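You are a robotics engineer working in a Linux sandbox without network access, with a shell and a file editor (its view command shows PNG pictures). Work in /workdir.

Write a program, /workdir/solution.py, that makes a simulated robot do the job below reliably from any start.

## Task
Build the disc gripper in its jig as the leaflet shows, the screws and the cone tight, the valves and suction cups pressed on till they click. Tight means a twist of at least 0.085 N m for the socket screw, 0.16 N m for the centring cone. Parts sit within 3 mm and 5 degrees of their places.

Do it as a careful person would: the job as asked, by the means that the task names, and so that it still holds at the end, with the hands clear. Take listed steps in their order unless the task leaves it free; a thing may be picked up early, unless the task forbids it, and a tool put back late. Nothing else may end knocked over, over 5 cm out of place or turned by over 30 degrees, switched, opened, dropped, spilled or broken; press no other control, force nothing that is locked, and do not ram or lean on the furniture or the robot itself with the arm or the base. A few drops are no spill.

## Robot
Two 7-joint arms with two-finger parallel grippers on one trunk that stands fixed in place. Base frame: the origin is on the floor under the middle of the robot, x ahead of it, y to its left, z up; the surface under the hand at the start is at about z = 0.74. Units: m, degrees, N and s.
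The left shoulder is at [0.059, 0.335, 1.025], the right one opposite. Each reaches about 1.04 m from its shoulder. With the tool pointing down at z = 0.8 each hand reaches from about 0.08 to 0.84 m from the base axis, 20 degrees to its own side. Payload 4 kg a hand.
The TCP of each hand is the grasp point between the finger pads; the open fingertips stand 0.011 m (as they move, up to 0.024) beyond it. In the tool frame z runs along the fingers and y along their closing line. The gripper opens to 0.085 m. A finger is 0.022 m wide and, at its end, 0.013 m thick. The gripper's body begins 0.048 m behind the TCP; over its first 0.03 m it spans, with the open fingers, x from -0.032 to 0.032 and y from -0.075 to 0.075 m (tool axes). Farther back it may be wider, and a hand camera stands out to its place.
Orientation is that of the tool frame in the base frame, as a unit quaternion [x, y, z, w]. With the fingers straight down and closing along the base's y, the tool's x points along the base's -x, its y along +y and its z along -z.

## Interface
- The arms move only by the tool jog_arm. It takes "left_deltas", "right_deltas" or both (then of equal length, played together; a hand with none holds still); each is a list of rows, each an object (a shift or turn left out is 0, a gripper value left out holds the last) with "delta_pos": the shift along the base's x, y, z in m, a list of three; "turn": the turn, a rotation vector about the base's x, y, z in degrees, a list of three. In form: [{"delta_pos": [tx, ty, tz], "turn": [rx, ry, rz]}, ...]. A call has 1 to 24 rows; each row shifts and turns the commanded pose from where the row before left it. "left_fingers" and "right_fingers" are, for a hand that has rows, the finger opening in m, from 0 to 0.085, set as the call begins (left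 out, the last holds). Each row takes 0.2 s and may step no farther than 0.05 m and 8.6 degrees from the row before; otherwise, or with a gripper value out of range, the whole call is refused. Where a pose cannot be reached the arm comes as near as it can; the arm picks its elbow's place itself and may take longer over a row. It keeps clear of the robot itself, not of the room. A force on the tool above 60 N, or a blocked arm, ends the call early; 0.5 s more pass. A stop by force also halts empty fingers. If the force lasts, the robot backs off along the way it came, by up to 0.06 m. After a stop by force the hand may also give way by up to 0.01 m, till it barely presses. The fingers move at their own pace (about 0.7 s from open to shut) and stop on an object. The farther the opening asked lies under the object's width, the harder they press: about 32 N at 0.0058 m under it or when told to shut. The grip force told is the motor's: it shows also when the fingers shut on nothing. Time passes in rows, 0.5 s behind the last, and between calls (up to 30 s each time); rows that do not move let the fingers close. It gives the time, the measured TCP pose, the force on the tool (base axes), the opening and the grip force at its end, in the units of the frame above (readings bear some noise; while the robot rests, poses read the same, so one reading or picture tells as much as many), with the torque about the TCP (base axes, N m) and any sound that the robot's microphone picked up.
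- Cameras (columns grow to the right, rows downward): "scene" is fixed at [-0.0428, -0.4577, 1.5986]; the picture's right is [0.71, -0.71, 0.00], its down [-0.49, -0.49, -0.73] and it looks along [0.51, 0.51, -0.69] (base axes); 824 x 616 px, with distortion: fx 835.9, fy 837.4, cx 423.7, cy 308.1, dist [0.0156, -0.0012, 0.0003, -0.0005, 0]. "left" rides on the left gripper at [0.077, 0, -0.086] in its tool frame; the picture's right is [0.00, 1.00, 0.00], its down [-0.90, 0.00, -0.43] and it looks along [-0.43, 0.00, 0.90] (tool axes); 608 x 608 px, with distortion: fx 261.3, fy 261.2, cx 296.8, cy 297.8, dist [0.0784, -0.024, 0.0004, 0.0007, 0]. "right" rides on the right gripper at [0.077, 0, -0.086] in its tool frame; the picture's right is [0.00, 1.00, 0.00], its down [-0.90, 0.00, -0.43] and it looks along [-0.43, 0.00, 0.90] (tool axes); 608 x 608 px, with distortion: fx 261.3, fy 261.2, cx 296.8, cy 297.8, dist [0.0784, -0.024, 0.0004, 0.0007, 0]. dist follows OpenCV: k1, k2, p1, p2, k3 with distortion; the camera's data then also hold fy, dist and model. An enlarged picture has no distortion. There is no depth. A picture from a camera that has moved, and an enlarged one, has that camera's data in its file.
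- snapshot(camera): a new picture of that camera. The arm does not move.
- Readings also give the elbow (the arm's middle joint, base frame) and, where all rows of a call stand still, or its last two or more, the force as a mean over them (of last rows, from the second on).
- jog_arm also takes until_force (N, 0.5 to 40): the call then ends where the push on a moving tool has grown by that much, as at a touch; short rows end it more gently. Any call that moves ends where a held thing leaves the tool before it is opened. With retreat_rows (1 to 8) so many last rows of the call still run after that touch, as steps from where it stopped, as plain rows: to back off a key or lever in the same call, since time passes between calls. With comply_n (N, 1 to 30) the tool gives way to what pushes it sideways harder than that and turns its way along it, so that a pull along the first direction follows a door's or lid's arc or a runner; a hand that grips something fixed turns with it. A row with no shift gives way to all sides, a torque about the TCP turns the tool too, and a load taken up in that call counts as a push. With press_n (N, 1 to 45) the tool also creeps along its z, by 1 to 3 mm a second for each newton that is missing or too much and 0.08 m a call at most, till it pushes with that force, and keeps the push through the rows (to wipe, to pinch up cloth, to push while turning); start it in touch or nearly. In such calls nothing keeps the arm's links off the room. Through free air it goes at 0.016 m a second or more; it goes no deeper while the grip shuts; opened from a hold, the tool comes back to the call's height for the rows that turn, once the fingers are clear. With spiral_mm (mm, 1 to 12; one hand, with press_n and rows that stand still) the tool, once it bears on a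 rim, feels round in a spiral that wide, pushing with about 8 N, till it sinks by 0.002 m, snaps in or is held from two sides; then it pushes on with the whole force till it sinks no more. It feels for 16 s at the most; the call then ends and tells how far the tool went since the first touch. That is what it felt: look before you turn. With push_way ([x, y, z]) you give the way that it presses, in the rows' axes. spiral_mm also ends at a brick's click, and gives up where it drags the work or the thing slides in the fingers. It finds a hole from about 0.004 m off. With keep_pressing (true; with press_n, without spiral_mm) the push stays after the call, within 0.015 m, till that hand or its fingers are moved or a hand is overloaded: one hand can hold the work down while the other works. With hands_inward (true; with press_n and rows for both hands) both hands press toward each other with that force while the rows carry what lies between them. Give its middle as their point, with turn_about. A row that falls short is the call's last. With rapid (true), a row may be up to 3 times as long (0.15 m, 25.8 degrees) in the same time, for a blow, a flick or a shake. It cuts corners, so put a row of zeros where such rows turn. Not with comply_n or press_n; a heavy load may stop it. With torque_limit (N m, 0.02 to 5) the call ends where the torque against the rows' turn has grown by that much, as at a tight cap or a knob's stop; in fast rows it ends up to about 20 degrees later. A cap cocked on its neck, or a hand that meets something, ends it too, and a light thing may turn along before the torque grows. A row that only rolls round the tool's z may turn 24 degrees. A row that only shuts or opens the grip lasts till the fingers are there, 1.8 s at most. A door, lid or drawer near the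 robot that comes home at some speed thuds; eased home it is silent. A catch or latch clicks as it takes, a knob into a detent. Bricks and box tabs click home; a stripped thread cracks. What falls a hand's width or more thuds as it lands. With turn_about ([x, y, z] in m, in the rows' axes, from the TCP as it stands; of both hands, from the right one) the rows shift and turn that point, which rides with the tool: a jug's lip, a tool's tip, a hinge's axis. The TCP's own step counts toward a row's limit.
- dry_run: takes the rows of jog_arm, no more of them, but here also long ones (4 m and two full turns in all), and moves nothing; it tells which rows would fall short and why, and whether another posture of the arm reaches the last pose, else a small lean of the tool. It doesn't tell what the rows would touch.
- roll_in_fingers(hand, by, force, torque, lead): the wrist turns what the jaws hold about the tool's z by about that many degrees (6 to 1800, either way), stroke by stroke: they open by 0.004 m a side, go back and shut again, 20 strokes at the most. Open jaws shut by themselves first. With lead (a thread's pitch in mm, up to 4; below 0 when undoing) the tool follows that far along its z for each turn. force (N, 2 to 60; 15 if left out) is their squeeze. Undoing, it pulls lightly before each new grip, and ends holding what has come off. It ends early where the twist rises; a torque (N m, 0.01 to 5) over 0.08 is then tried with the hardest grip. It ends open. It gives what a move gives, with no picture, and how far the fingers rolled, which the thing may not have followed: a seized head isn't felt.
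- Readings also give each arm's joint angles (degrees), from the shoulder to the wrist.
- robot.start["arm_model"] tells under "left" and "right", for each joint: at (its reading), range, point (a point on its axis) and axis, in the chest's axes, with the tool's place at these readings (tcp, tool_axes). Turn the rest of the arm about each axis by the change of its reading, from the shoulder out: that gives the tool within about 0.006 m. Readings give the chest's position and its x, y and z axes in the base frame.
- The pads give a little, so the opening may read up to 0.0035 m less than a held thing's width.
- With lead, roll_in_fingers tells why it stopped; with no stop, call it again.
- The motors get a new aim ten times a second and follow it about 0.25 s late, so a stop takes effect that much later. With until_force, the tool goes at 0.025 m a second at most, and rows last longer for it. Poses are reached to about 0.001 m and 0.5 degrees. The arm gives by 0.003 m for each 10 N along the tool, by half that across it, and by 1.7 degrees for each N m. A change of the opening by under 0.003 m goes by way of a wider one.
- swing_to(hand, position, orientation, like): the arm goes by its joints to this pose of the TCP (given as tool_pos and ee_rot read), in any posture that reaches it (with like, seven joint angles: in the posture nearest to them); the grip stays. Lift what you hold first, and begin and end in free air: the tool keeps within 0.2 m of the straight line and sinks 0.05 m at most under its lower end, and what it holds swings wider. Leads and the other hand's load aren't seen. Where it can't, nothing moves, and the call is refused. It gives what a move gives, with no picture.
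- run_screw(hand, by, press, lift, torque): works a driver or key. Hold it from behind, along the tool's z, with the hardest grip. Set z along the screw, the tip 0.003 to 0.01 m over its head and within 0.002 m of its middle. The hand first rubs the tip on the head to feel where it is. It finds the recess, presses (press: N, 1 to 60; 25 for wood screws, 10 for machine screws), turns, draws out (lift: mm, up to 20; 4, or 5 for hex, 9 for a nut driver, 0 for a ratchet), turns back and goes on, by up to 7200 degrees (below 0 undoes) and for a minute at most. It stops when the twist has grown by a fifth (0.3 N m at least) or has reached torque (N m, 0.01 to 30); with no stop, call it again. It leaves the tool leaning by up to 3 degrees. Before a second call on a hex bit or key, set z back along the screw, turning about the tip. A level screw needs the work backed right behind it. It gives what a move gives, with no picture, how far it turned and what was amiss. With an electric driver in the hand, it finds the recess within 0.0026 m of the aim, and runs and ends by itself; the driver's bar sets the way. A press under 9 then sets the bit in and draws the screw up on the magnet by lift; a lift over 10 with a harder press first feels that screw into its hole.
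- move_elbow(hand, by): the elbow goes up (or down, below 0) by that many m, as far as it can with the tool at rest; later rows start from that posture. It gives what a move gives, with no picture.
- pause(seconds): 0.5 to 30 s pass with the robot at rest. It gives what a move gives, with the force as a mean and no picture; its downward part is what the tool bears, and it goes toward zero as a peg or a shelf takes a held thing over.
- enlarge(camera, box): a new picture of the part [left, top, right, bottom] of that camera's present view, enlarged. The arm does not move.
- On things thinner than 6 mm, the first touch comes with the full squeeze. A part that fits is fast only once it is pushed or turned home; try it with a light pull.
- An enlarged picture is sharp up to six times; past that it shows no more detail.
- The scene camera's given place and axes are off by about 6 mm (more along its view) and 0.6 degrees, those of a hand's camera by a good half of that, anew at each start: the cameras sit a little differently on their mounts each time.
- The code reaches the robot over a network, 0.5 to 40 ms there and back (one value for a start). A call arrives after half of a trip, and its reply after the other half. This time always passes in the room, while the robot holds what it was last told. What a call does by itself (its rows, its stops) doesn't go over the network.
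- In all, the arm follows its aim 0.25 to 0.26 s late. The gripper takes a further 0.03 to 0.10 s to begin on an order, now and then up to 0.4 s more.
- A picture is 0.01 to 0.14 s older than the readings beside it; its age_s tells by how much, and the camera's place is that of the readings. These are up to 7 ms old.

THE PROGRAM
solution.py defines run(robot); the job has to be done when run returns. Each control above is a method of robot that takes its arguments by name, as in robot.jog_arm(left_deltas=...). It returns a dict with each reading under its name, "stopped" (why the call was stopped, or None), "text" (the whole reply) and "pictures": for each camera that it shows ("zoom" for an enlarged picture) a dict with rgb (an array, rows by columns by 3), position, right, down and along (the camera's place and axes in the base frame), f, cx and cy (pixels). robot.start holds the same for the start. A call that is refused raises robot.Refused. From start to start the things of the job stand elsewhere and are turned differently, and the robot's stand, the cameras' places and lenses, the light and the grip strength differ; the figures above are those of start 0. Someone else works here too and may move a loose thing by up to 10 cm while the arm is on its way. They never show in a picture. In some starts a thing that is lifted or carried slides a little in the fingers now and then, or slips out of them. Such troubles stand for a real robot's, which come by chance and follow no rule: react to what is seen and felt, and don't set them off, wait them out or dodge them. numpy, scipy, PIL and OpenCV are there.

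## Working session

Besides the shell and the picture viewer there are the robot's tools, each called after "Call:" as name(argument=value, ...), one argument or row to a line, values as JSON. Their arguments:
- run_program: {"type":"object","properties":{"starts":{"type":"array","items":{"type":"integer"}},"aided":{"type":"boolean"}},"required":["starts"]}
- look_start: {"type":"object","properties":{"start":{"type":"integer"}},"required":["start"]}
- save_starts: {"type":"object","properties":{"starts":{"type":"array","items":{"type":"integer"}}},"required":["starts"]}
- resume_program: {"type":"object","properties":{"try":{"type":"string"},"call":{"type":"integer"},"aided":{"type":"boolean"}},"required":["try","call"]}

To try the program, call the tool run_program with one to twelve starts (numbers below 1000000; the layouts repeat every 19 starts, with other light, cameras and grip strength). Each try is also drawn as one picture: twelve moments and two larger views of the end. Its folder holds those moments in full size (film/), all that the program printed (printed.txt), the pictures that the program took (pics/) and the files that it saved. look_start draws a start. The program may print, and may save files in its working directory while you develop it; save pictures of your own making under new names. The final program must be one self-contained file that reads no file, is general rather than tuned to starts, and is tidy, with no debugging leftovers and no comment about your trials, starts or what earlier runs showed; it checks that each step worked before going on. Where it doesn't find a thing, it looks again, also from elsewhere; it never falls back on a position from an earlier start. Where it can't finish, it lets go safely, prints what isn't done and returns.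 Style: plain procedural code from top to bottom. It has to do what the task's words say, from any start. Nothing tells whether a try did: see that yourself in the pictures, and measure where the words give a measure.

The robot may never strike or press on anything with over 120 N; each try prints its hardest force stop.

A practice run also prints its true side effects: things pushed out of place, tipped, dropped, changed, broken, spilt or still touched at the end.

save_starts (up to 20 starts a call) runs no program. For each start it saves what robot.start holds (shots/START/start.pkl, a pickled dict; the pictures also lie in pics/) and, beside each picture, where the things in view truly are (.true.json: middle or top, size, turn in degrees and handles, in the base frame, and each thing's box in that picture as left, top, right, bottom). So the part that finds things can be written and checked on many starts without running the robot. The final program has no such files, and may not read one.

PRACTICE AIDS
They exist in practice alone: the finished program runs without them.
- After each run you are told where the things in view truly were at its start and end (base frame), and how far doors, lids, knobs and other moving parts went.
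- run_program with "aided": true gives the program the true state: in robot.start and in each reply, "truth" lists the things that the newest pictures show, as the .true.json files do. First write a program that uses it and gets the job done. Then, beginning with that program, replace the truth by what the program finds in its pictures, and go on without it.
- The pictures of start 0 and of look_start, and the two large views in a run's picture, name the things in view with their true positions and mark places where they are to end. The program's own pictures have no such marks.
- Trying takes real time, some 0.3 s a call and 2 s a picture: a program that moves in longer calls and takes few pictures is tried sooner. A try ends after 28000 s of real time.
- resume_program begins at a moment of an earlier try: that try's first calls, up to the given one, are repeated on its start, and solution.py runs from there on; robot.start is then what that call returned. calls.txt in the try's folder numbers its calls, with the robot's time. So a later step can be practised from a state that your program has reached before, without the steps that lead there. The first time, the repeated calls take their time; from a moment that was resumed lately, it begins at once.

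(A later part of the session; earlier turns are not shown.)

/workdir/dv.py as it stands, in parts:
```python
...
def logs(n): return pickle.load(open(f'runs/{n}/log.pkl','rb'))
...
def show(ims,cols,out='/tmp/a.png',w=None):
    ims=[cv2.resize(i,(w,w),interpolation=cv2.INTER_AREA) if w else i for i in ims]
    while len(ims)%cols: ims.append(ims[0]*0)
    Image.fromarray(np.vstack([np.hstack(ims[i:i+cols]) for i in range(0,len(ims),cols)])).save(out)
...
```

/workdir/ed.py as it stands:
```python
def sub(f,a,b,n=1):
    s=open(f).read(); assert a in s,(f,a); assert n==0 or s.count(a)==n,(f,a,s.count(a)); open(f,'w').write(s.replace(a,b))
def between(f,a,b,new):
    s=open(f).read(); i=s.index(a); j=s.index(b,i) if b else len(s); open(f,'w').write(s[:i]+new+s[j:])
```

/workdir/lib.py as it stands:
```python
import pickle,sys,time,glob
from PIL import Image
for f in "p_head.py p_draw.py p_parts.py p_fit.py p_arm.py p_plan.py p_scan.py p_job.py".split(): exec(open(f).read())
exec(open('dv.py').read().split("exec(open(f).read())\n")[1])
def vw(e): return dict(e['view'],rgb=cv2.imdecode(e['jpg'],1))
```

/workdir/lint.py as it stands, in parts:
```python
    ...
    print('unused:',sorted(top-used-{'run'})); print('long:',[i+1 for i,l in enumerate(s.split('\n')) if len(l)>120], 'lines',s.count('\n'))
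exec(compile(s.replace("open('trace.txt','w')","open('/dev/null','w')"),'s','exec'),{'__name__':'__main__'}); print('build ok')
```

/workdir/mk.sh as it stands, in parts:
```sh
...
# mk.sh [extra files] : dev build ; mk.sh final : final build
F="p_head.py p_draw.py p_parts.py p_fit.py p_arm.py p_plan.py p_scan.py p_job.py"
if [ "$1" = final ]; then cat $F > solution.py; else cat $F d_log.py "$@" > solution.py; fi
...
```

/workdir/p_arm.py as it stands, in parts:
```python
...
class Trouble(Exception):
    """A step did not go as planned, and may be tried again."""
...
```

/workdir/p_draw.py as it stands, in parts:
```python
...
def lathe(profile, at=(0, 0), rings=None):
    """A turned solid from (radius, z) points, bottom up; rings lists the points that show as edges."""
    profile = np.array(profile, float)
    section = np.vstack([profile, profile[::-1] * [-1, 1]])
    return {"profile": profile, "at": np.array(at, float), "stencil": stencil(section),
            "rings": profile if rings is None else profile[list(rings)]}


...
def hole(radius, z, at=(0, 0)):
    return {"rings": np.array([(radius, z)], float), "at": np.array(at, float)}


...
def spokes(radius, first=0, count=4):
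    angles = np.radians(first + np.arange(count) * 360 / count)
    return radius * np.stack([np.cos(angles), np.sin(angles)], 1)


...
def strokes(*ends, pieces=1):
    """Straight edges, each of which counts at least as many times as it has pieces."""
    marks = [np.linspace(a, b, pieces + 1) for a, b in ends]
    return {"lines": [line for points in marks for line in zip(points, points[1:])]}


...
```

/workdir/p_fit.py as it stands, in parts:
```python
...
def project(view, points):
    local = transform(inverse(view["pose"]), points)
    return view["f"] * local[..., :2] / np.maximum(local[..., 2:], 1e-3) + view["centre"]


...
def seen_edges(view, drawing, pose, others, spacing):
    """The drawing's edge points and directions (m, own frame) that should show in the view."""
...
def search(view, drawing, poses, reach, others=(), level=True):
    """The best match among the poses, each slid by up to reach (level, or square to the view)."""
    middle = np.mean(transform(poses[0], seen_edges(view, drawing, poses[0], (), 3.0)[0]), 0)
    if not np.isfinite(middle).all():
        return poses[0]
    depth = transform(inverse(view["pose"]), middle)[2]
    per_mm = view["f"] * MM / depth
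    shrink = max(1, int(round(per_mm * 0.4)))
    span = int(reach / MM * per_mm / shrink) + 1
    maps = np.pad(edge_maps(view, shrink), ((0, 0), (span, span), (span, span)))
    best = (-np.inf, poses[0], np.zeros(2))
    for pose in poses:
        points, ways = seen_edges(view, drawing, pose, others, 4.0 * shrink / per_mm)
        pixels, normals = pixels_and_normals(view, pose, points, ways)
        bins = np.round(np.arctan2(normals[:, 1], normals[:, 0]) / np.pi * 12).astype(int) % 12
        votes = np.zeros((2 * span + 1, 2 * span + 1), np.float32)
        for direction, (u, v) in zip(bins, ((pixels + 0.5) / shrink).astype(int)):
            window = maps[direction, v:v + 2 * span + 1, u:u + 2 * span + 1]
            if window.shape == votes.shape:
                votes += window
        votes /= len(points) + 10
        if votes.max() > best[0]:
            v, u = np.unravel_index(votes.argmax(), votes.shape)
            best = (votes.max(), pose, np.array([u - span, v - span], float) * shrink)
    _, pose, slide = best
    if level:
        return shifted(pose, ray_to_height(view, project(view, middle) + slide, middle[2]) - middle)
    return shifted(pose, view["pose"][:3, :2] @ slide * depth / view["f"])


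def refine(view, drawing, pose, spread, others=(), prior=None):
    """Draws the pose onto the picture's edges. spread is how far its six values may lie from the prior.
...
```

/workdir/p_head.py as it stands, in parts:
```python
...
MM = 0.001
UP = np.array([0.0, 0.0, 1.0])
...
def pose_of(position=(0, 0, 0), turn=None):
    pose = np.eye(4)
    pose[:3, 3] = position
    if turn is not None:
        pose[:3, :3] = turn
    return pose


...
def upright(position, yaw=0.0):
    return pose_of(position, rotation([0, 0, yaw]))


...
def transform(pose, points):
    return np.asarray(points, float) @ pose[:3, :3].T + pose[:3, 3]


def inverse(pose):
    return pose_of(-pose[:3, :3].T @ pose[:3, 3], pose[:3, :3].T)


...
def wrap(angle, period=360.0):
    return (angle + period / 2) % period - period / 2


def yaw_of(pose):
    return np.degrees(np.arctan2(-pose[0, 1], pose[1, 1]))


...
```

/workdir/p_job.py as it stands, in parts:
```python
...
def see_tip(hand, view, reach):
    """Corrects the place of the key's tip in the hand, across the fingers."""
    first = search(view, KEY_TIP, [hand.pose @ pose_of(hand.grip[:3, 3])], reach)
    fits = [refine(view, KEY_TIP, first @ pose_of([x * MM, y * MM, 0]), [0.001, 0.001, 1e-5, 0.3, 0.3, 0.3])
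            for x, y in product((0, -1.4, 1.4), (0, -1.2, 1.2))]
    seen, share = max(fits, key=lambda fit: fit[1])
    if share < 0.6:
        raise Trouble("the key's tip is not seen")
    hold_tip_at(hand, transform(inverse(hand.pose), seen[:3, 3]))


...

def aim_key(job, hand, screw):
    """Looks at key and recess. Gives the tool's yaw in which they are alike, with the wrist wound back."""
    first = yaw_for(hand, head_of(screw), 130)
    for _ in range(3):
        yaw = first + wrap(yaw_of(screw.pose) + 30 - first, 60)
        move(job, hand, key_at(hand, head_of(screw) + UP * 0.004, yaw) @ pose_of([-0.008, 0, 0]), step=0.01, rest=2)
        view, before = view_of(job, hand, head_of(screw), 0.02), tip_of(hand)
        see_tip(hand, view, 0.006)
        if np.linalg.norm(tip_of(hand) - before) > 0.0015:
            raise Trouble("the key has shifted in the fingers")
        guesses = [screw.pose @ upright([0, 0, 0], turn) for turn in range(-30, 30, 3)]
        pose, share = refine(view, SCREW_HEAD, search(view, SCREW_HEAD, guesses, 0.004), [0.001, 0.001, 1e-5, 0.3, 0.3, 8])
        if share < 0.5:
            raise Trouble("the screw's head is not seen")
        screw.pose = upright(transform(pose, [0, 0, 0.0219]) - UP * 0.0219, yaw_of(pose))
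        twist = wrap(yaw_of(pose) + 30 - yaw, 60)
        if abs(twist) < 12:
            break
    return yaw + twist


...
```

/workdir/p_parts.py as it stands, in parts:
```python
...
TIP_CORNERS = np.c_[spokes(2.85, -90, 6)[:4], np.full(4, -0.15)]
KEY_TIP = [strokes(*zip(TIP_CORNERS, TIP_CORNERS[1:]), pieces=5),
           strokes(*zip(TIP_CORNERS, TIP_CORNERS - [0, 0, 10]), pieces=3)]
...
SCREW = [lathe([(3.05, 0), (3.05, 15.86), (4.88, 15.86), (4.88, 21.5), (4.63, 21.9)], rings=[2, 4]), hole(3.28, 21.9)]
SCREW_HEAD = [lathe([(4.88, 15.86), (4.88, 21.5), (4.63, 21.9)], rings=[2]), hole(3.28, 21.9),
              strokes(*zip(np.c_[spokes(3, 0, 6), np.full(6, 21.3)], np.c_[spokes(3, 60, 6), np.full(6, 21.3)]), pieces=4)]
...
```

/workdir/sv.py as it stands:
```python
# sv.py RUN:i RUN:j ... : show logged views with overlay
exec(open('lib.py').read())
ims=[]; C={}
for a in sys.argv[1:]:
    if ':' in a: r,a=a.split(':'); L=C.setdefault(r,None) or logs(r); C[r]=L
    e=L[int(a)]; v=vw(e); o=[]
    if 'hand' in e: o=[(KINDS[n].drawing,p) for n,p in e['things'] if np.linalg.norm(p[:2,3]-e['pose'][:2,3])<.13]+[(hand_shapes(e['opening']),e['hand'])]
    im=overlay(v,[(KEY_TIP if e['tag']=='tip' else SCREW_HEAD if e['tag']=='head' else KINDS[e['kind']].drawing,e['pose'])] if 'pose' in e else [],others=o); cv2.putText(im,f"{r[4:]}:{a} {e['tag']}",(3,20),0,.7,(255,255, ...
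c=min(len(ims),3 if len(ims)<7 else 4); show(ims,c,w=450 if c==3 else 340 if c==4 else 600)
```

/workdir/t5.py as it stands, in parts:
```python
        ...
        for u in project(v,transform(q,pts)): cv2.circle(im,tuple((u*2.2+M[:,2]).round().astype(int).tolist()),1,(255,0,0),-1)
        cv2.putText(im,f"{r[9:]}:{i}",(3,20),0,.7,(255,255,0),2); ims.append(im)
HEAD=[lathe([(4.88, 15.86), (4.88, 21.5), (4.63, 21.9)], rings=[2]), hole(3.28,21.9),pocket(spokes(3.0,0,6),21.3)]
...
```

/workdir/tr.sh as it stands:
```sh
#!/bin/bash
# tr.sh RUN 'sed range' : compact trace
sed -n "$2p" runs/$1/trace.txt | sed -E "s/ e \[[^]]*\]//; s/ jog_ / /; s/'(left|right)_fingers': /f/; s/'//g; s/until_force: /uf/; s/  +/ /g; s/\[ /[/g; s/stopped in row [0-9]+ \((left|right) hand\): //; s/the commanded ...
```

```bash
cd /workdir && f(){ W=170 ./tr.sh $1 '/CHECKPOINT key/,/CHECKPOINT cone/' T | sed -E 's/ o 0.01[0-9]* [0-9.]*//; s/^#[0-9]+ //; s/\{torque_limit: 0.1\}/TL/'; }; f 024_start10 | sed -n '8,75p'
```

```text
219.8 r {f0.0} [585.4 -277.1 866. ] y-270 F [2.1, -0.2, 0.4] T [-0.03, -0.15, 0.01] 
221.6 r [585.4 -277.1 810. ] y-270 F [-0.8, 0.9, -0.7] T [0.04, 0.04, 0.03] 
227.6 r [500.2 -87.1 859.8] y-107 F [0.4, -0.2, -1.2] T [0.05, -0.04, 0.02] 
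231.3 r [444.8 39. 841.8] y1 F [-0.4, 0.4, -1.0] T [0.0, -0.03, 0.01] 
 measure plate 33 [1. -0.4 0.2 -0. -0.1 0.3] [468.3 19.6 803.2] 0.88 
 tip 34 [-5. -0.53 101. ] 0.87
236.0 r [447.2 39.5 831.2] y1 F [0.0, 1.6, -0.9] T [0.0, -0.04, -0.02] 
239.1 r {uf4} [447.1 40.4 811.1] y1 F [0.1, -0.3, -0.2] T [0.0, -0.01, 0.01] [TOUCH]
 measure plate 35 [-1.1 0.9 -1.2 -0. 0. -0. ] [467.2 20.5 802. ] 0.89 
243.6 r [447.5 40.4 830. ] y1 F [0.4, -0.6, 0.4] T [0.0, 0.0, 0.04] 
245.3 r [474.5 37.2 826.8] y-15 F [-0.8, 0.1, -1.2] T [0.05, 0.01, 0.02] 
 tip 36 [-3.15 -0.34 102.21] 0.9
 head 37 [0. 0. 0. 0. 0. 0.] [466.8 39.3 823.2] 0.25
!! TROUBLE the key has shifted in the fingers
247.2 r [472. 36.9 871.7] y-16 F [-0.3, 0.7, 0.0] T [0.02, 0.01, 0.01] 
249.5 r [446.3 40.6 840. ] y1 F [0.2, -1.1, -0.1] T [0.05, 0.02, 0.04] 
 measure plate 38 [0.3 -1. 0.9 -0.1 -0.1 0.2] [467.5 19.5 802.8] 0.89 
 tip 39 [-3.15 -0.14 102.21] 0.87
254.0 r [446.5 39.5 830.8] y1 F [0.4, 0.7, 0.4] T [-0.03, 0.05, -0.01] 
257.5 r {uf4} [446.6 39.9 811. ] y1 F [0.7, 0.0, 0.7] T [0.0, -0.04, 0.01] [TOUCH]
 measure plate 40 [0.4 -0.3 0.4 -0.1 0. -0.2] [468. 19.2 803.2] 0.88 
262.0 r [446.6 39.9 831.1] y1 F [-0.5, 0.4, -0.4] T [-0.01, 0.01, -0.03] 
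263.8 r [474.5 37.2 827. ] y-15 F [-0.1, -0.2, 0.0] T [0.01, 0.0, 0.03] 
 tip 41 [-3.11 -0.12 102.14] 0.91
 head 42 [0.6 -0.4 -0. -0. -0.1 6.2] [467.4 38.9 823.2] 0.71
265.2 r [467.4 38.9 825.2] y-9 F [-0.3, 0.4, -0.2] T [-0.01, 0.0, 0.01] 
267.8 r [467.4 38.9 817.8] y-9 F [-0.5, 0.1, 4.2] T [-0.02, 0.05, 0.0] 
273.2 r TL [467.5 39.3 818.5] y-187 F [0.6, 0.3, 3.1] T [-0.07, 0.02, 0.0] 
276.2 r TL [468.2 40.3 818.3] y-269 F [1.1, 0.5, 3.0] T [-0.02, -0.06, 0.03] 
276.9 r [468.2 40.3 818.3] y-265 F [0.3, -0.3, 3.8] T [0.01, 0.01, -0.02] 
278.4 r [468.2 40.3 828.3] y-265 F [-0.2, -0.6, -1.0] T [0.02, 0.0, 0.0] 
283.8 r [471.2 37.6 828.8] y-77 F [0.0, -0.3, -0.3] T [0.02, 0.0, -0.02] 
287.5 r [474.5 43.6 826.9] y30 F [-0.7, 0.0, 0.7] T [0.0, 0.02, 0.0] 
 tip 43 [-3.11 -0.03 102.14] 0.91
290.3 r [475. 37.6 827. ] y-13 F [0.6, -0.4, -0.2] T [0.02, 0.0, -0.01] 
 tip 44 [-3.17 -0.02 102.14] 0.9
 head 45 [-0.2 0.5 -0. 0. 0. 17.2] [467.2 39.4 823.1] 0.65
292.2 r [467.2 39.4 825.1] y-13 F [0.2, -0.1, -0.8] T [-0.03, -0.01, -0.02] 
294.8 r [467.2 39.4 817.7] y-13 F [1.3, -0.8, 1.2] T [0.01, -0.06, -0.02] 
300.2 r TL [466.2 39. 816.9] y-188 F [0.5, -0.1, 1.4] T [0.07, -0.08, 0.03] 
303.1 r TL [466.9 39.2 817. ] y-269 F [0.7, -0.1, -0.5] T [-0.08, -0.09, 0.02] 
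303.9 r [466.9 39.2 817. ] y-265 F [0.8, 0.4, 0.1] T [0.01, -0.07, 0.01] 
305.4 r [466.9 39.2 827. ] y-265 F [0.5, -0.1, -0.3] T [-0.02, -0.02, 0.01] 
310.8 r [469.1 34.8 827. ] y-78 F [-0.8, -0.4, -0.1] T [-0.01, -0.03, -0.01] 
314.5 r [474.4 42.4 827.8] y30 F [0.1, -0.2, 0.2] T [-0.03, -0.02, 0.02] 
 tip 46 [-3.09 -0.02 102.1 ] 0.93
317.3 r [476. 37.2 826.2] y-15 F [0.3, 0.3, -0.8] T [0.01, -0.02, 0.01] 
 tip 47 [-3.1 -0.01 102.06] 0.91
 head 48 [0.2 -0.5 -0. 0. 0. 8.3] [467.4 39. 822.2] 0.65
319.3 r [467.4 39. 824.2] y-22 F [-0.1, 0.3, 0.1] T [0.02, -0.01, 0.02] 
321.9 r [467.4 39. 816.8] y-22 F [0.3, -1.0, 1.7] T [-0.03, -0.08, 0.01] 
327.4 r TL [466.9 39.4 817.5] y-202 F [-0.1, 0.5, 1.9] T [0.02, -0.03, 0.01] 
329.9 r TL [466.9 38.6 816.6] y-269 F [1.1, -0.1, 2.4] T [0.0, -0.14, -0.01] 
330.6 r [466.9 38.6 816.6] y-265 F [3.0, -0.8, 3.3] T [0.0, -0.2, 0.01] 
332.1 r [466.9 38.6 826.6] y-265 F [-0.6, 0.3, 0.3] T [-0.04, 0.0, -0.03] 
337.6 r [468.8 36. 826.6] y-78 F [0.9, 0.8, -0.8] T [-0.03, -0.03, -0.02] 
341.4 r [474.1 42.7 826.3] y30 F [-0.3, -0.2, 0.3] T [-0.03, 0.0, -0.01] 
 tip 49 [-3.12 -0.03 102.06] 0.94
344.0 r [476.4 37.8 825.2] y-11 F [-0.7, -0.1, -1.7] T [-0.01, 0.0, 0.03] 
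 tip 50 [-3.15 -0.03 102.06] 0.9
346.8 r [474.3 42.6 825. ] y30 F [-0.4, -1.0, 0.4] T [-0.02, -0.02, -0.01] 
 tip 51 [-3.17 -0.02 102.1 ] 0.93
 head 52 [-0.5 -0. -0. 0. 0. -0.2] [466.9 39. 821.4] 0.47
!! TROUBLE the screws head is not seen
348.9 r [474.3 42.6 869.9] y30 F [-0.1, 0.2, 0.0] T [-0.01, 0.01, 0.02] 
351.3 r [446.3 39.1 841.5] y1 F [0.6, 0.1, -0.6] T [0.0, 0.02, 0.01] 
 measure plate 53 [0.6 1.4 -0.6 0. -0. -0. ] [468.5 20.5 802.6] 0.88 
 tip 54 [-3.17 0.02 102.05] 0.87
```

```bash
cd /workdir && cat > t6.py <<'E'
exec(open('lib.py').read())
ims=[]
def crop(v,q,d,gam=.55,S=220,k=2.2):
    p=project(v,transform(q,[0,0,.021])); M=np.array([[k,0,S/2-k*p[0]],[0,k,S/2-k*p[1]]])
    im=cv2.warpAffine((255*(v['rgb']/255.)**gam).astype(np.uint8),M,(S,S),flags=cv2.INTER_CUBIC)
    pts,_=seen_edges(v,d,q,(),1.2)
    for u in project(v,transform(q,pts)): cv2.circle(im,tuple((u*k+M[:,2]).round().astype(int).tolist()),1,(255,0,0),-1)
    return im
if __name__=='__main__':
  for r in ('024_start10','024_start7'):
    L=logs(r); H=[(i,e) for i,e in enumerate(L) if e['tag']=='head' and abs(e['pose'][2,2]-1)<.1]
    for i,e in H[:12]:
        im=crop(vw(e),e['pose'],SCREW_HEAD); cv2.putText(im,f"{r[9:]}:{i}",(3,20),0,.7,(255,255,0),2); ims.append(im)
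  show(ims,6,w=220)
E
python3 t6.py
```

```text
(no output)
```

View /tmp/a.png

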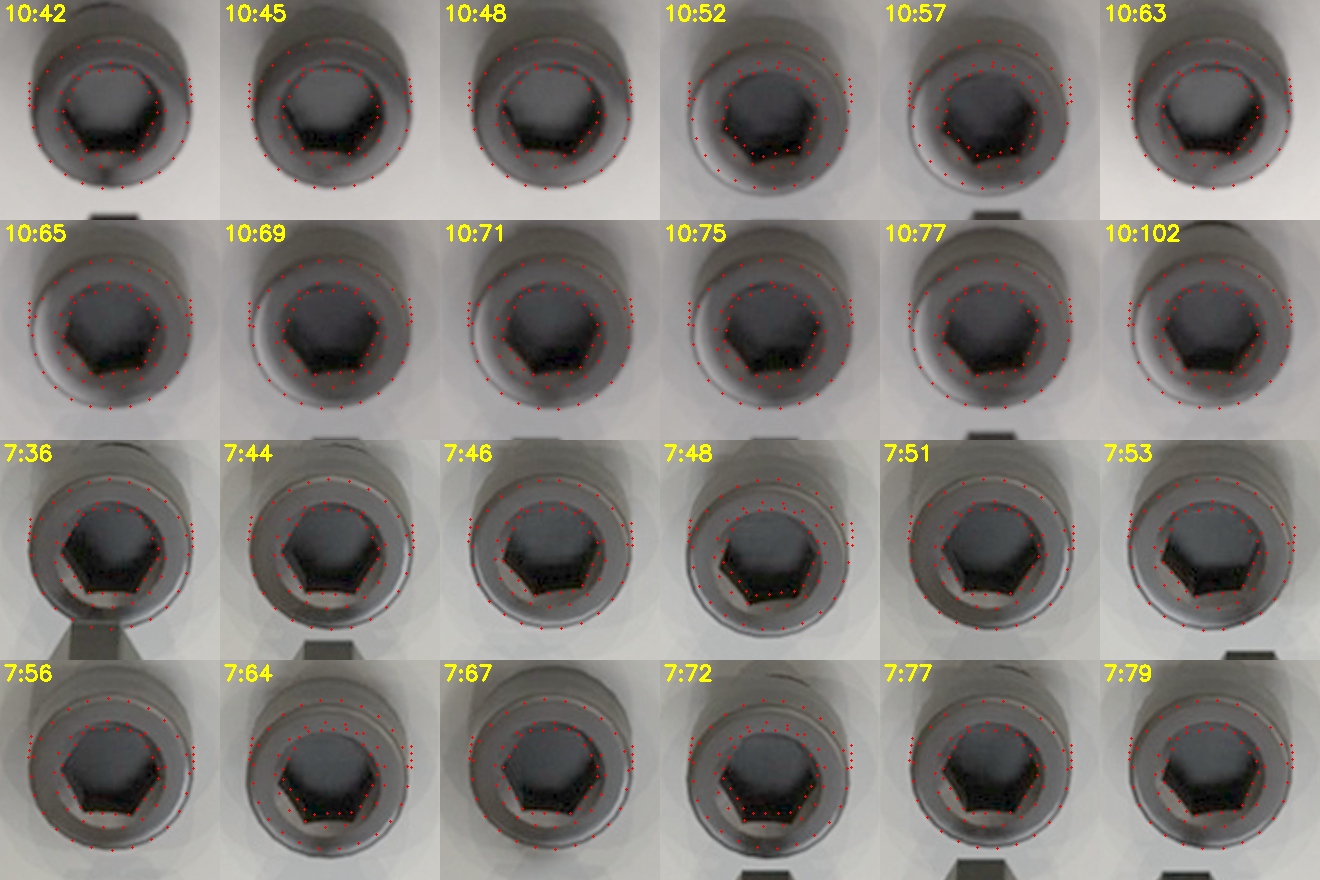

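```bash
cd /workdir && python3 - <<'E'
from ed import *
open('p_fit.py','a').write('''

def refine_from_round(view, drawing, pose, step, spread):
    """The best of the fits that begin at the pose and a step to each side of it, for things with close edges."""
    fits = [refine(view, drawing, pose @ pose_of([x * step, y * step, 0]), spread) for x, y in product((0, -1, 1), repeat=2)]
    return max(fits, key=lambda fit: fit[1])
''')
between('p_job.py','    fits = [refine(view, KEY_TIP','    if share < 0.6','''    seen, share = refine_from_round(view, KEY_TIP, first, 0.0013, [0.001, 0.001, 1e-5, 0.3, 0.3, 0.3])
''')
sub('p_job.py','def aim_key','''def recess_yaw(view, head):
    """The direction of a corner of the recess, from how far its dark reaches out along the rim that faces the camera."""
    sight = head - view["pose"][:3, 3]
    angles = np.arctan2(sight[1], sight[0]) + np.radians(np.arange(-90, 90, 2))
    rays = np.stack([np.cos(angles), np.sin(angles), 0 * angles], 1)
    pixels = project(view, head + MM * (rays[:, None] * np.linspace(2.4, 3.1, 8)[:, None] - 0.5 * UP)).astype(np.float32)
    dark = -np.log(cv2.remap(view["rgb"], pixels[..., 0], pixels[..., 1], cv2.INTER_LINEAR).mean(2) + 8).mean(1)
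    dark -= ndimage.uniform_filter1d(dark, 30)
    return np.degrees(np.angle((dark * np.hanning(len(dark)) * np.exp(6j * angles)).sum())) / 6


def see_head(view, screw):
    """Corrects the screw's place and turn from a picture of its head."""
    pose = search(view, SCREW_HEAD, [screw.pose], 0.004)
    pose, _ = refine_from_round(view, SCREW_HEAD, pose, 0.0004, [0.001, 0.001, 1e-5, 0.01, 0.01, 0.01])
    pose = upright(pose[:3, 3], recess_yaw(view, transform(pose, [0, 0, 0.0219])))
    pose, share = refine_from_round(view, SCREW_HEAD + HEXAGON, pose, 0.0003, [0.001, 0.001, 1e-5, 0.01, 0.01, 1])
    if share < 0.4:
        raise Trouble("the screw's head is not seen")
    screw.pose = upright(pose[:3, 3], recess_yaw(view, transform(pose, [0, 0, 0.0219])))


def aim_key''')
between('p_job.py','        guesses = [screw.pose @ upright([0, 0, 0], turn)','        if abs(twist) < 12','''        see_head(view, screw)
        twist = wrap(yaw_of(screw.pose) + 30 - yaw, 60)
''')
between('p_parts.py','SCREW_HEAD = ','CONE = ','''SCREW_HEAD = [lathe([(4.88, 15.86), (4.88, 21.5), (4.63, 21.9)], rings=[1, 2]), hole(3.28, 21.9)]
HEXAGON = [strokes(*zip(*(np.c_[spokes(2.95, first, 6), np.full(6, 21.4)] for first in (0, 60))), pieces=4)]
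''')
E
cat > t7.py <<'E'
from t6 import *
sh=[]
_r=refine_from_round
import t6
def rr(*a):
    r=_r(*a); sh.append(r[1]); return r
t6.refine_from_round=rr
ims=[]
for r in ('024_start10','024_start7','022_start16'):
    L=logs(r); H=[(i,e) for i,e in enumerate(L) if e['tag']=='head' and abs(e['pose'][2,2]-1)<.1]; out=[]
    for k,(i,e) in enumerate(H):
        v=vw(e); ps=[]
        for d in ((0,0,0),(.0013,-.0007,0),(-.0006,.0011,0)):
            s=SimpleNamespace(pose=upright(transform(e['pose'],[0,0,.0219])-UP*.0219+d,11*len(ps)))
            try: see_head(v,s)
            except Trouble: pass
            ps.append(s.pose)
        P=np.array([p[:2,3] for p in ps])*1e3; Y=[wrap(yaw_of(p)-yaw_of(ps[0]),60) for p in ps]
        out.append(f"{i}:{np.ptp(P,axis=0).max():.2f}/{np.ptp(Y):.0f}/{sh[-1]:.2f}")
        if k<12 and r!='022_start16':
            im=crop(v,ps[0],SCREW_HEAD+HEXAGON); cv2.putText(im,f"{r[9:]}:{i}",(3,20),0,.7,(255,255,0),2); ims.append(im)
    print(r,*out)
show(ims,6,w=220)
E
time python3 t7.py
```

```text
024_start10 42:0.00/0/0.74 45:0.01/0/0.75 48:0.01/0/0.76 52:0.00/0/0.69 57:0.00/0/0.68 63:0.01/0/0.73 65:0.00/0/0.69 69:1.16/22/0.34 71:0.00/0/0.76 75:1.35/27/0.72 77:0.00/0/0.72 102:0.00/0/0.68 105:0.00/0/0.74 107:0.00/0/0.77 110:0.01/0/0.77 113:0.00/0/0.73 115:0.00/0/0.70
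024_start7 36:0.00/0/0.78 44:0.00/0/0.81 46:0.00/0/0.79 48:0.00/0/0.81 51:0.00/0/0.81 53:0.00/0/0.78 56:0.00/0/0.83 64:0.00/0/0.77 67:0.00/0/0.83 72:0.00/0/0.80 77:0.00/0/0.79 79:0.00/0/0.79 82:0.00/0/0.85 85:0.00/0/0.81 87:0.00/0/0.80 89:0.00/0/0.78 92:0.00/0/0.87 100:0.00/0/0.83 103:0.00/0/0.82
022_start16 5:0.00/0/0.74 7:0.00/0/0.75 9:0.00/0/0.76 11:0.00/0/0.75 13:0.00/0/0.78 15:0.00/0/0.76 17:0.00/0/0.82 19:0.00/0/0.79 21:0.00/0/0.84 23:0.00/0/0.77 25:0.00/0/0.76 27:0.02/0/0.81 34:0.00/0/0.82 36:0.00/0/0.80 39:0.00/0/0.82 41:0.00/0/0.82 43:0.00/0/0.77 45:0.00/0/0.78 48:0.00/0/0.81 50:0.00/0/0.79 52:0.00/0/0.82 54:0.00/0/0.78 56:0.01/0/0.81
real	1m27.008s
user	1m25.766s
sys	0m0.507s
```

View /tmp/a.png

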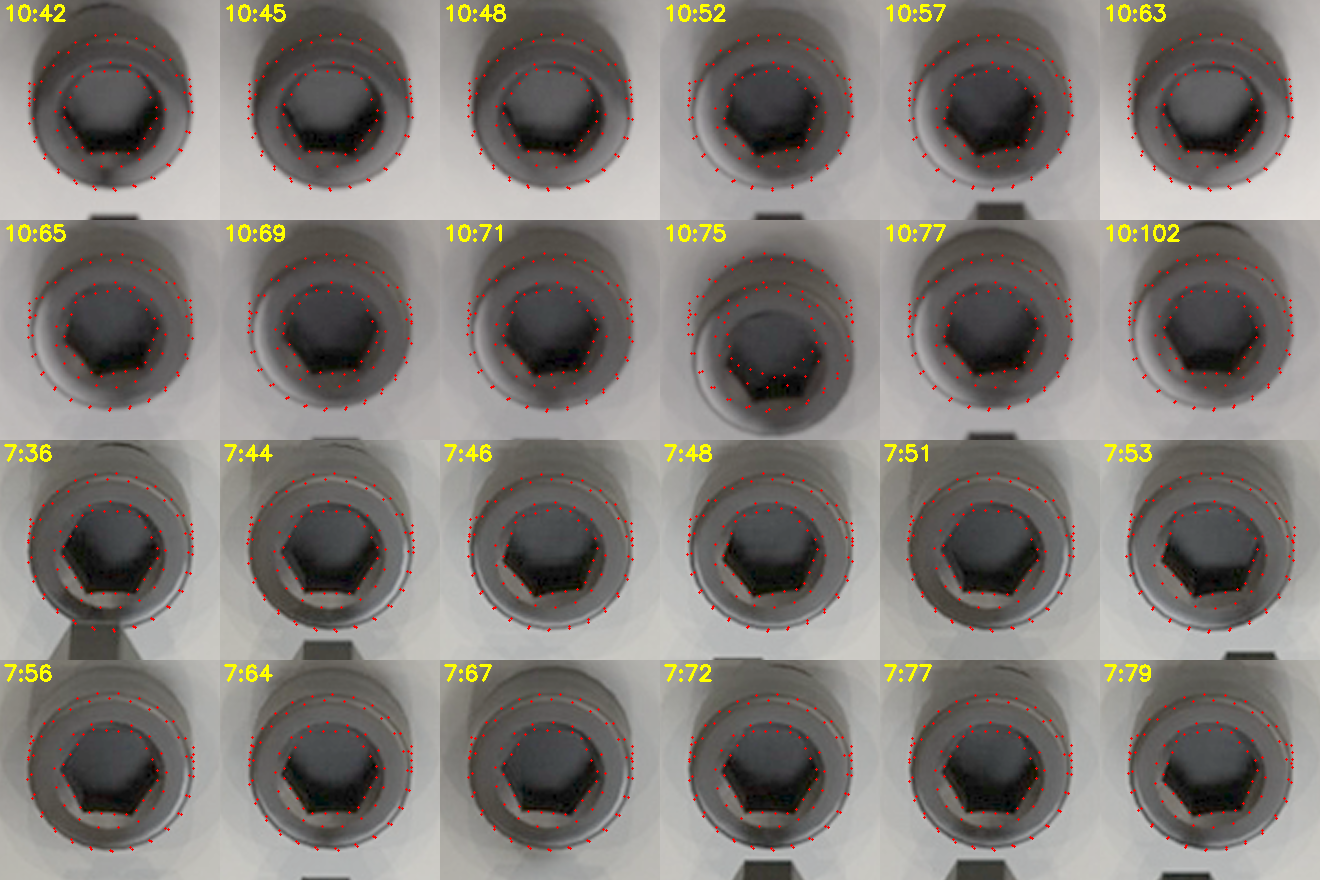

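```bash
cd /workdir && python3 - <<'E'
from ed import *
sub('p_fit.py','''    middle = np.mean(transform(poses[0], seen_edges(view, drawing, poses[0], (), 3.0)[0]), 0)
    if not np.isfinite(middle).all():
        return poses[0]
''','''    sketch = seen_edges(view, drawing, poses[0], (), 3.0)[0]
    if not len(sketch):
        return poses[0]
    middle = transform(poses[0], sketch.mean(0))
''')
sub('p_fit.py','others, 4.0 * shrink / per_mm)','others, min(4.0 * shrink / per_mm, len(sketch) / 100))')
sub('p_job.py','SCREW_HEAD, pose, 0.0004,','SCREW_HEAD, pose, 0.0007,')
E
sed -i "s/for r in ('024_start10','024_start7','022_start16'):/for r in ('024_start10',):/" t7.py; python3 t7.py; f(){ W=170 ./tr.sh $1 '/CHECKPOINT key/,/CHECKPOINT cone/' T | sed -E 's/ o 0.01[0-9]* [0-9.]*//; s/^#[0-9]+ //; s/\{torque_limit: 0.1\}/TL/'; }; f 024_start10 | grep -E "tip|TROUBLE|uf4|measure" | tail -42;  f 024_start7 | grep -E -B4 "TROUBLE" | cut -c1-100
```

```text
024_start10 42:0.00/0/0.75 45:0.01/0/0.76 48:0.01/0/0.78 52:0.00/0/0.69 57:0.00/0/0.68 63:0.00/0/0.72 65:0.00/0/0.69 69:0.00/0/0.75 71:0.01/0/0.75 75:0.00/0/0.72 77:1.40/28/0.43 102:0.00/0/0.68 105:0.00/0/0.74 107:0.00/0/0.76 110:0.00/0/0.78 113:0.00/0/0.73 115:0.00/0/0.71
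 tip 72 [-3.29 0.01 102.15] 0.92
 tip 73 [-3.34 0.01 102.15] 0.9
 tip 74 [-3.33 0. 102.15] 0.94
 tip 76 [-3.31 -0.01 102.11] 0.95
 measure plate 78 [-0.5 0.5 0.5 0.1 -0. -1.1] [467.4 20.3 803. ] 0.87 
 tip 79 [-5.88 0.1 102.07] 0.85
549.4 r {uf4} [486.9 -1.1 810.7] y1 F [-0.3, 0.0, 0.9] T [0.02, 0.0, -0.01] [TOUCH]
 measure plate 80 [-0. 0.1 -0.3 0. 0.1 0.3] [467.4 20.5 802.6] 0.89 
 tip 81 [-3.47 0.03 102.21] 0.92
!! TROUBLE the key has shifted in the fingers
 measure plate 83 [0.3 -0.5 0.7 0. -0.1 -0. ] [467.6 20. 803.3] 0.86 
 tip 84 [-5.9 0.1 102.17] 0.85
569.8 r {uf4} [488.1 -0.5 810.7] y1 F [0.4, 0.6, 0.5] T [0.01, -0.09, -0.02] [TOUCH]
 measure plate 85 [-1.1 -0.2 -0.5 0.1 0. 0.5] [466.5 19.8 802.9] 0.87 
 tip 86 [-3.39 0.02 102.12] 0.94
!! TROUBLE the key has shifted in the fingers
 measure plate 88 [0.8 -0.1 -0.7 0. -0. -0.3] [467.3 19.7 802.2] 0.85 
 tip 89 [-5.69 0.1 102.09] 0.85
588.7 r {uf4} [488.6 0. 811.5] y1 F [-0.4, 0.5, 0.9] T [0.0, 0.02, -0.01] [TOUCH]
 measure plate 90 [0. -0.5 1.2 0. -0. 0.4] [467.3 19.2 803.3] 0.87 
 tip 91 [-3.47 0.04 102.21] 0.92
!! TROUBLE the key has shifted in the fingers
 measure plate 93 [1. 0. -0.5 -0. -0. -0.3] [468.3 19.2 802.8] 0.85 
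 tip 94 [-5.91 0.1 102.18] 0.85
608.0 r {uf4} [488.7 -1.4 809.8] y1 F [0.8, -0.4, 0.7] T [0.02, 0.03, -0.01] [TOUCH]
 measure plate 95 [-0. -0.1 -0.9 0.1 0.1 0.2] [468.3 19.1 802. ] 0.88 
 tip 96 [-3.39 0. 102.11] 0.93
!! TROUBLE the key has shifted in the fingers
 measure plate 98 [-0.9 0.6 1. -0. -0. -0.1] [467.3 19.7 802.9] 0.86 
 tip 99 [-3.41 0.06 102.11] 0.86
628.5 r {uf4} [486.8 -1.8 810.1] y1 F [0.6, -0.9, 0.8] T [-0.06, 0.0, 0.01] [TOUCH]
 measure plate 100 [-0.5 -0.9 -0.8 0. 0.1 -0.1] [466.9 18.8 802.1] 0.89 
 tip 101 [-3.37 -0. 102.18] 0.92
 tip 103 [-3.44 -0.02 102.18] 0.92
 tip 104 [-3.47 -0.03 102.18] 0.89
 tip 106 [-3.46 -0.08 102.18] 0.9
 tip 108 [-3.45 -0.02 102.18] 0.93
 tip 109 [-3.48 -0.03 102.18] 0.9
 tip 111 [-3.47 0. 102.18] 0.93
 tip 112 [-3.5 -0. 102.18] 0.9
 tip 114 [-3.5 -0.03 102.18] 0.93
!! TROUBLE the screws head is not seen
264.4 r [618.9 -67.9 827.2] y-95 F [-0.1, -0.1, -0.3] T [0.02, 0.0, 0.02] 
268.2 r [626.3 -57.7 826.7] y12 F [1.1, 0.8, -0.1] T [0.02, 0.01, -0.01] 
 tip 37 [-3.03 -0.07 103.97] 0.92
 head 38 [0. 0. 0. 0. 0. 0.] [618.2 -60.7 823. ] 0.38
!! TROUBLE the key has shifted in the fingers
--
441.9 r [620. -63.5 821.8] y-93 F [-0.3, -0.6, 1.8] T [-0.11, 0.0, 0.0] 
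445.6 r [623.4 -56.3 821. ] y14 F [-1.2, -0.3, 5.3] T [0.01, 0.09, 0.03] 
 tip 57 [-0.35 -0.05 103.69] 0.92
 head 58 [0. 0. 0. 0. 0. 0.] [617.1 -60.1 817.4] 0.46
!! TROUBLE the key has shifted in the fingers
--
533.9 r [637.8 -102. 831. ] y-16 F [-0.5, 0.4, -1.3] T [-0.04, -0.01, -0.01] 
535.2 r [625.3 -100.2 826.1] y-0 F [-0.2, 0.3, -0.7] T [0.01, -0.01, -0.02] 
 tip 71 [-2.15 -0.03 108.07] 0.95
 head 72 [0. 0. 0. 0. 0. 0.] [617.3 -100.2 822.2] 0.46
!! TROUBLE the screws head is not seen
--
730.9 r [621.5 -102.4 823.3] y-97 F [-0.4, -0.7, 0.3] T [0.0, -0.02, -0.02] 
734.6 r [626.3 -97.6 823.1] y11 F [0.7, -0.5, 0.3] T [0.0, 0.02, 0.0] 
 tip 93 [1.54 0.12 108.06] 0.9
 head 94 [0. 0. 0. 0. 0. 0.] [617.8 -99. 818. ] 0.4
!! TROUBLE the key has shifted in the fingers
```

```bash
cd /workdir && cat > kl.py <<'E'
# compact key log
import sys,re
for r in sys.argv[1:]:
    T=open(f'runs/{r}/trace.txt').read(); T=T[T.index('CHECKPOINT key') if 'CHECKPOINT key' in T else 0:]; T=T.split('CHECKPOINT cone')[0].split('\n'); o=[]
    nums=lambda s:[float(x) for x in re.findall(r'-?\d+\.?\d*',s)]
    for i,l in enumerate(T):
        if l.startswith('  head') and i+2<len(T) and T[i+2].startswith('#'):
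            h=nums(l); F=nums(T[i+2].split(' F ')[1]); tip=nums(T[i-1]) if 'tip' in T[i-1] else [0]*5
            o.append(f"[h{h[-2]-800:.1f} d{h[2]:.1f},{h[3]:.1f} x{tip[1]:.1f} F{F[2]:.1f}{'!' if 'torque_limit' not in T[i+3] else ''}]")
        if 'TROUBLE' in l: o.append('\n'+l)
        if 'torque grew' in l: o.append('TQ'+' '.join(f"{nums(m.split(' T ')[1])[2]:.2f}" for m in T[i+1:i+16] if ' T ' in m and abs(nums(m.split(' T ')[1])[2])>.05))
        if "'until_force': 4" in l and i+1<len(T) and 'plate' in T[i+1]: o.append(f"\nG plate {nums(T[i+1])[-2]-800:.1f} tipz {nums(next((m for m in T[i:] if m.startswith('  tip')),'0 0 0 0'))[3]:.1f}")
    print(r,*o)
E
python3 kl.py 024_start7 024_start10; python3 sv.py 024_start10:79 34 77
```

```text
024_start7 
G plate 2.4 tipz 103.8 [h22.8 d0.6,-0.0 x-5.4 F5.7] [h23.0 d0.0,0.0 x-3.0 F-0.3!] 
!! TROUBLE the key has shifted in the fingers 
G plate 2.0 tipz 103.7 [h23.0 d-0.7,-0.0 x-2.9 F-0.4] [h21.7 d0.1,-0.0 x-2.9 F2.6] [h21.0 d0.8,-0.0 x-3.0 F0.4] [h19.7 d0.1,-0.0 x-2.9 F0.6] [h18.6 d-0.1,0.0 x-2.9 F2.1] [h17.8 d0.2,-0.0 x-3.0 F3.1] [h17.4 d0.0,0.0 x-0.3 F-0.8!] 
!! TROUBLE the key has shifted in the fingers 
G plate 2.8 tipz 108.1 [h17.4 d0.2,0.0 x-2.0 F1.9] [h16.6 d0.4,0.0 x-2.0 F2.3] TQ0.13 0.13 0.12 0.21 
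G plate 3.0 tipz 108.1 [h22.2 d0.0,0.0 x-2.1 F-0.6!] 
!! TROUBLE the screw's head is not seen 
G plate 1.4 tipz 108.0 [h22.2 d0.5,-0.0 x-2.1 F2.4] [h21.5 d1.5,0.0 x-2.1 F3.2] [h21.0 d-0.7,-0.0 x-2.2 F3.1] [h20.6 d0.1,-0.0 x-2.3 F3.2] [h20.3 d-1.1,0.0 x-2.3 F1.7] [h19.3 d1.3,-0.0 x-2.4 F1.2] [h18.3 d-0.4,0.0 x-2.4 F3.3] [h18.0 d0.0,0.0 x1.5 F-1.6!] 
!! TROUBLE the key has shifted in the fingers 
G plate 3.1 tipz 113.9 [h18.0 d0.0,-0.0 x-0.5 F3.7] [h17.7 d-0.2,-0.0 x-0.5 F-0.6] TQ0.10 0.15 0.15 0.19 
G plate 0.2 tipz 0.0
024_start10 
G plate 2.0 tipz 102.2 [h23.2 d0.0,0.0 x-3.1 F0.0!] 
!! TROUBLE the key has shifted in the fingers 
G plate 3.2 tipz 102.1 [h23.2 d-0.4,-0.0 x-3.1 F4.2] [h23.1 d0.5,-0.0 x-3.2 F1.2] [h22.2 d-0.5,-0.0 x-3.1 F1.7] [h21.4 d-0.0,-0.0 x-3.2 F0.0!] 
!! TROUBLE the screw's head is not seen 
G plate 2.3 tipz 102.3 [h21.4 d0.0,0.0 x-3.2 F-0.7!] 
!! TROUBLE the screw's head is not seen 
G plate 2.5 tipz 102.2 [h21.4 d0.3,-0.0 x-3.3 F0.3] [h20.2 d-0.9,0.0 x-3.3 F2.7] [h19.5 d0.5,-0.0 x-3.3 F1.0] [h18.4 d-0.7,-0.0 x-3.3 F0.4] [h17.1 d0.9,-0.0 x-3.3 F2.6] [h16.4 d-0.7,-0.0 x-3.3 F5.4] TQ0.09 0.13 0.16 
G plate 2.6 tipz 102.2 [h23.1 d0.0,0.0 x-3.5 F-0.5!] 
!! TROUBLE the key has shifted in the fingers 
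G plate 2.9 tipz 102.1 [h23.1 d0.0,0.0 x-3.4 F-0.3!] 
!! TROUBLE the key has shifted in the fingers 
G plate 3.3 tipz 102.2 [h23.1 d0.0,0.0 x-3.5 F-0.4!] 
!! TROUBLE the key has shifted in the fingers 
G plate 2.0 tipz 102.1 [h23.1 d0.0,0.0 x-3.4 F-0.1!] 
!! TROUBLE the key has shifted in the fingers 
G plate 2.1 tipz 102.2 [h23.1 d-0.4,-0.0 x-3.4 F2.7] [h22.5 d-0.1,-0.0 x-3.5 F9.3!] [h22.5 d-0.5,-0.0 x-3.5 F3.3] [h22.2 d1.4,-0.0 x-3.5 F2.2] [h21.5 d-1.2,-0.0 x-3.5 F0.5] [h20.4 d0.0,0.0 x-3.5 F-0.9!] 
!! TROUBLE the screw's head is not seen
```

View /tmp/a.png

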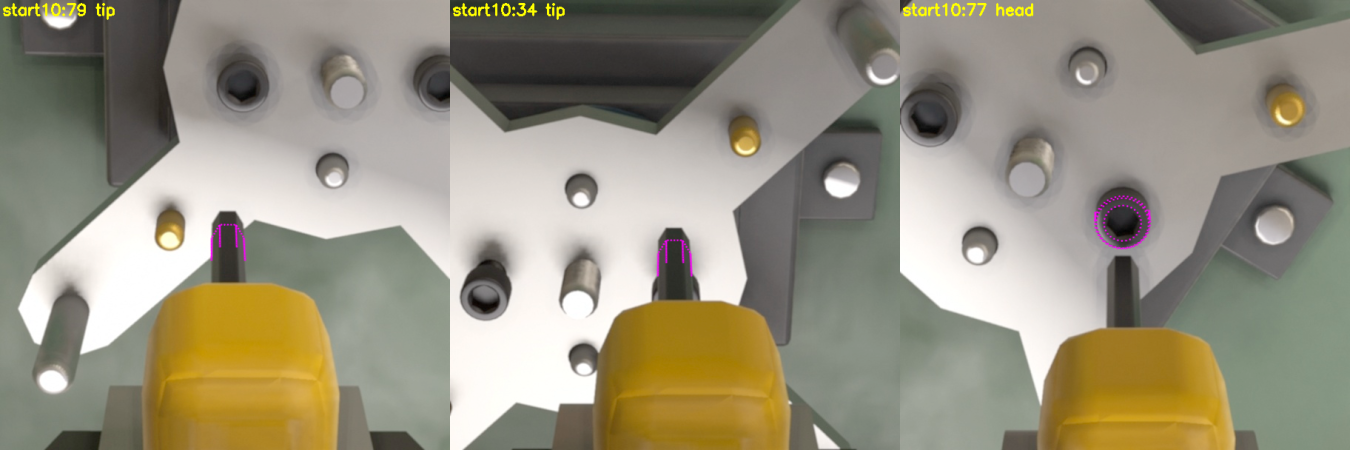

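```bash
cd /workdir && python3 - <<'E'
from ed import *
between('p_parts.py','KEY_TIP = ','BLOCK = ','''KEY_TIP = [strokes(*zip(TIP_CORNERS, TIP_CORNERS[1:]), pieces=16), strokes(*zip(TIP_CORNERS, TIP_CORNERS - [0, 0, 6]))]
''')
E
cat > t7.py <<'E'
from t6 import *
for r in ('024_start10','024_start7','022_start16'):
    L=logs(r); H=[(i,e) for i,e in enumerate(L) if e['tag']=='tip']; out=[]
    for k,(i,e) in enumerate(H):
        if k%3 and i not in(34,79,84,89,94): continue
        v=vw(e); P=[]
        for d in ((0,0,0),(.004,-.0007,0)):
            f=search(v,KEY_TIP,[e['pose']@pose_of(d)],.012); p,s=refine_from_round(v,KEY_TIP,f,.0013,[0.001, 0.001, 1e-5, 0.3, 0.3, 0.3]); P.append((transform(inverse(e['pose']),p[:3,3])[0]*1e3,s))
        out.append(f"{i}:{P[0][0]:.1f}/{P[1][0]:.1f}/{P[0][1]:.2f}")
    print(r,*out)
E
python3 t7.py
cat > rep.py <<'E'
# rep.py RUN... : anomalies of whole runs
import sys,re,glob
nums=lambda s:[float(x) for x in re.findall(r'-?\d+\.?\d*(?:e-?\d+)?',s)]
for r in sum([sorted(glob.glob(f'runs/{a}*')) for a in sys.argv[1:]],[]):
    try: T=open(r+'/trace.txt').read().split('\n')
    except: continue
    o=[]; t=0; cur=''; strokes=miss=0; low={}; scans=0
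    for i,l in enumerate(T):
        w=l.split()
        if l.startswith('#'):
            t=w[1]; c=w[0]
            if 'spiral' in l: o.append('spiral')
            if 'torque_limit' in l and 'torque_limit' not in T[i-1]: strokes+=1
            if ' swin ' in l: o.append(f'SWING{c}')
            m=re.search(r"heard: ([^']*)",l)
            if m and m.group(1)!='snap': o.append(f'HEARD({m.group(1)}){c}')
            if 'out of reach' in l: o.append(f'OOR{c}')
            m=re.search(r"press_n': (\d+)",l)
            if m and int(m.group(1))>20: o.append('p'+m.group(1))
        elif l.startswith('=='):
            n=nums(l); s=f"|{w[1]}" if w[1]!=cur else '|'; cur=w[1]
            o.append(s+(f"({w[2][2]},room {n[0]},{n[1]},lean {n[2]:.0f})" if len(n)>3 and (min(n[:2])<2 or n[2]) else ' None' if len(n)<3 else ''))
        elif w[:1] in(['measure'],['grip']):
            n=nums(l); k=w[0][0]+w[1]; low[k]=min(low.get(k,9),n[-1])
            if 'UNSEEN' in l or max(map(abs,n[1:4]))>(3 if w[0]=='measure' else 1.8) or w[0]=='grip' and max(map(abs,n[4:7]))>4: o.append(f"{k}:{n[0]:.0f}{n[1:7] if w[0]=='grip' else n[1:4]}{n[-1]}{' UNSEEN' if 'UNSEEN' in l else ''}".replace(' ','').replace('UNSEEN',' UNSEEN'))
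        elif w[:1]==['head']: miss+=1; low['head']=min(low.get('head',9),nums(l)[-1])
        elif w[:1]==['tip']: low['tip']=min(low.get('tip',9),nums(l)[-1]); tipz=nums(l)[3]
        elif w[:1]==['scan']: scans+=1
        elif w[:1]==['calib'] and 'False' in l: o.append(l)
        elif 'TROUBLE' in l: o.append(f'\n  !!{c} {t} {l[11:]}')
    print(r[5:],f't={t} scans {scans} strokes {strokes}/{miss}',' '.join(o)); print('   low:',*[f'{k}={v}' for k,v in low.items() if v<.66])
E
python3 rep.py 024
```

```text
024_start10 34:2.3/2.3/0.87 41:0.0/0.1/0.90 46:-0.0/0.0/0.93 50:0.0/0.0/0.88 56:0.0/0.1/0.95 62:0.0/0.1/0.90 67:-0.0/0.0/0.91 72:-0.0/0.0/0.95 76:-0.0/0.0/0.95 79:2.5/2.5/0.86 84:2.5/2.5/0.87 89:2.3/2.3/0.86 91:0.0/0.1/0.88 94:2.5/2.5/0.86 99:0.0/0.1/0.88 104:0.0/0.1/0.89 109:0.0/0.1/0.89 114:0.0/0.1/0.91
024_start7 33:1.4/1.4/0.87 40:0.0/0.0/0.90 45:-0.0/0.0/0.93 50:-0.0/0.0/0.96 55:0.0/0.1/0.96 62:0.0/0.0/0.92 66:0.0/0.0/0.95 74:0.0/0.0/0.90 80:0.0/0.0/0.93 84:0.0/0.0/0.95 90:0.0/0.0/0.92 96:-0.0/-0.0/0.79 101:0.0/0.0/0.92
022_start16 1:-0.1/0.0/0.89 6:0.0/0.0/0.92 12:0.0/0.0/0.92 18:-0.0/0.0/0.92 24:0.0/0.0/0.93 31:-0.0/0.0/0.93 35:-0.0/0.0/0.92 40:-0.0/0.0/0.93 46:0.0/0.0/0.93 51:0.0/0.0/0.91
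024_start10 t=758.1 scans 11 strokes 13/22 |block mblock:16[3.6,-0.5,-0.7]0.91 |plate |screw |(r,room 2.3,4.7,lean 12) |key 
  !!#112 245.3 the key has shifted in the fingers 
  !!#157 346.8 the screw's head is not seen 
  !!#167 366.0 the screw's head is not seen 
  !!#250 556.7 the key has shifted in the fingers 
  !!#260 575.8 the key has shifted in the fingers 
  !!#270 595.4 the key has shifted in the fingers 
  !!#280 614.6 the key has shifted in the fingers 
  !!#337 750.0 the screw's head is not seen
   low: mscrew=0.49 head=0.18
024_start7 t=1494.3 scans 10 strokes 18/22 |block |plate(r,room 50.0,27.6,lean 12) |screw |(r,room 2.3,4.7,lean 12) |key mkey:31[-4.4,-2.0,-2.9]0.9 
  !!#119 268.2 the key has shifted in the fingers 
  !!#189 445.6 the key has shifted in the fingers 
  !!#232 535.2 the screw's head is not seen 
  !!#311 734.6 the key has shifted in the fingers |cone |valve | spiral | |(l,room 50.0,4.9,lean 12) |spring | mspring:139[2.7,-1.8,-3.8]0.73 | mspring:144[1.4,2.2,-4.0]0.69 |(r,room 4.1,3.8,lean 12) mspring:149[4.0,-0.8,-2.9]0.69 |cup | spiral | mcup:168[1.3,3.3,1.8]0.8 |
   low: mkey=0.56 head=0.38 mspring=0.64 gspring=0.51
```

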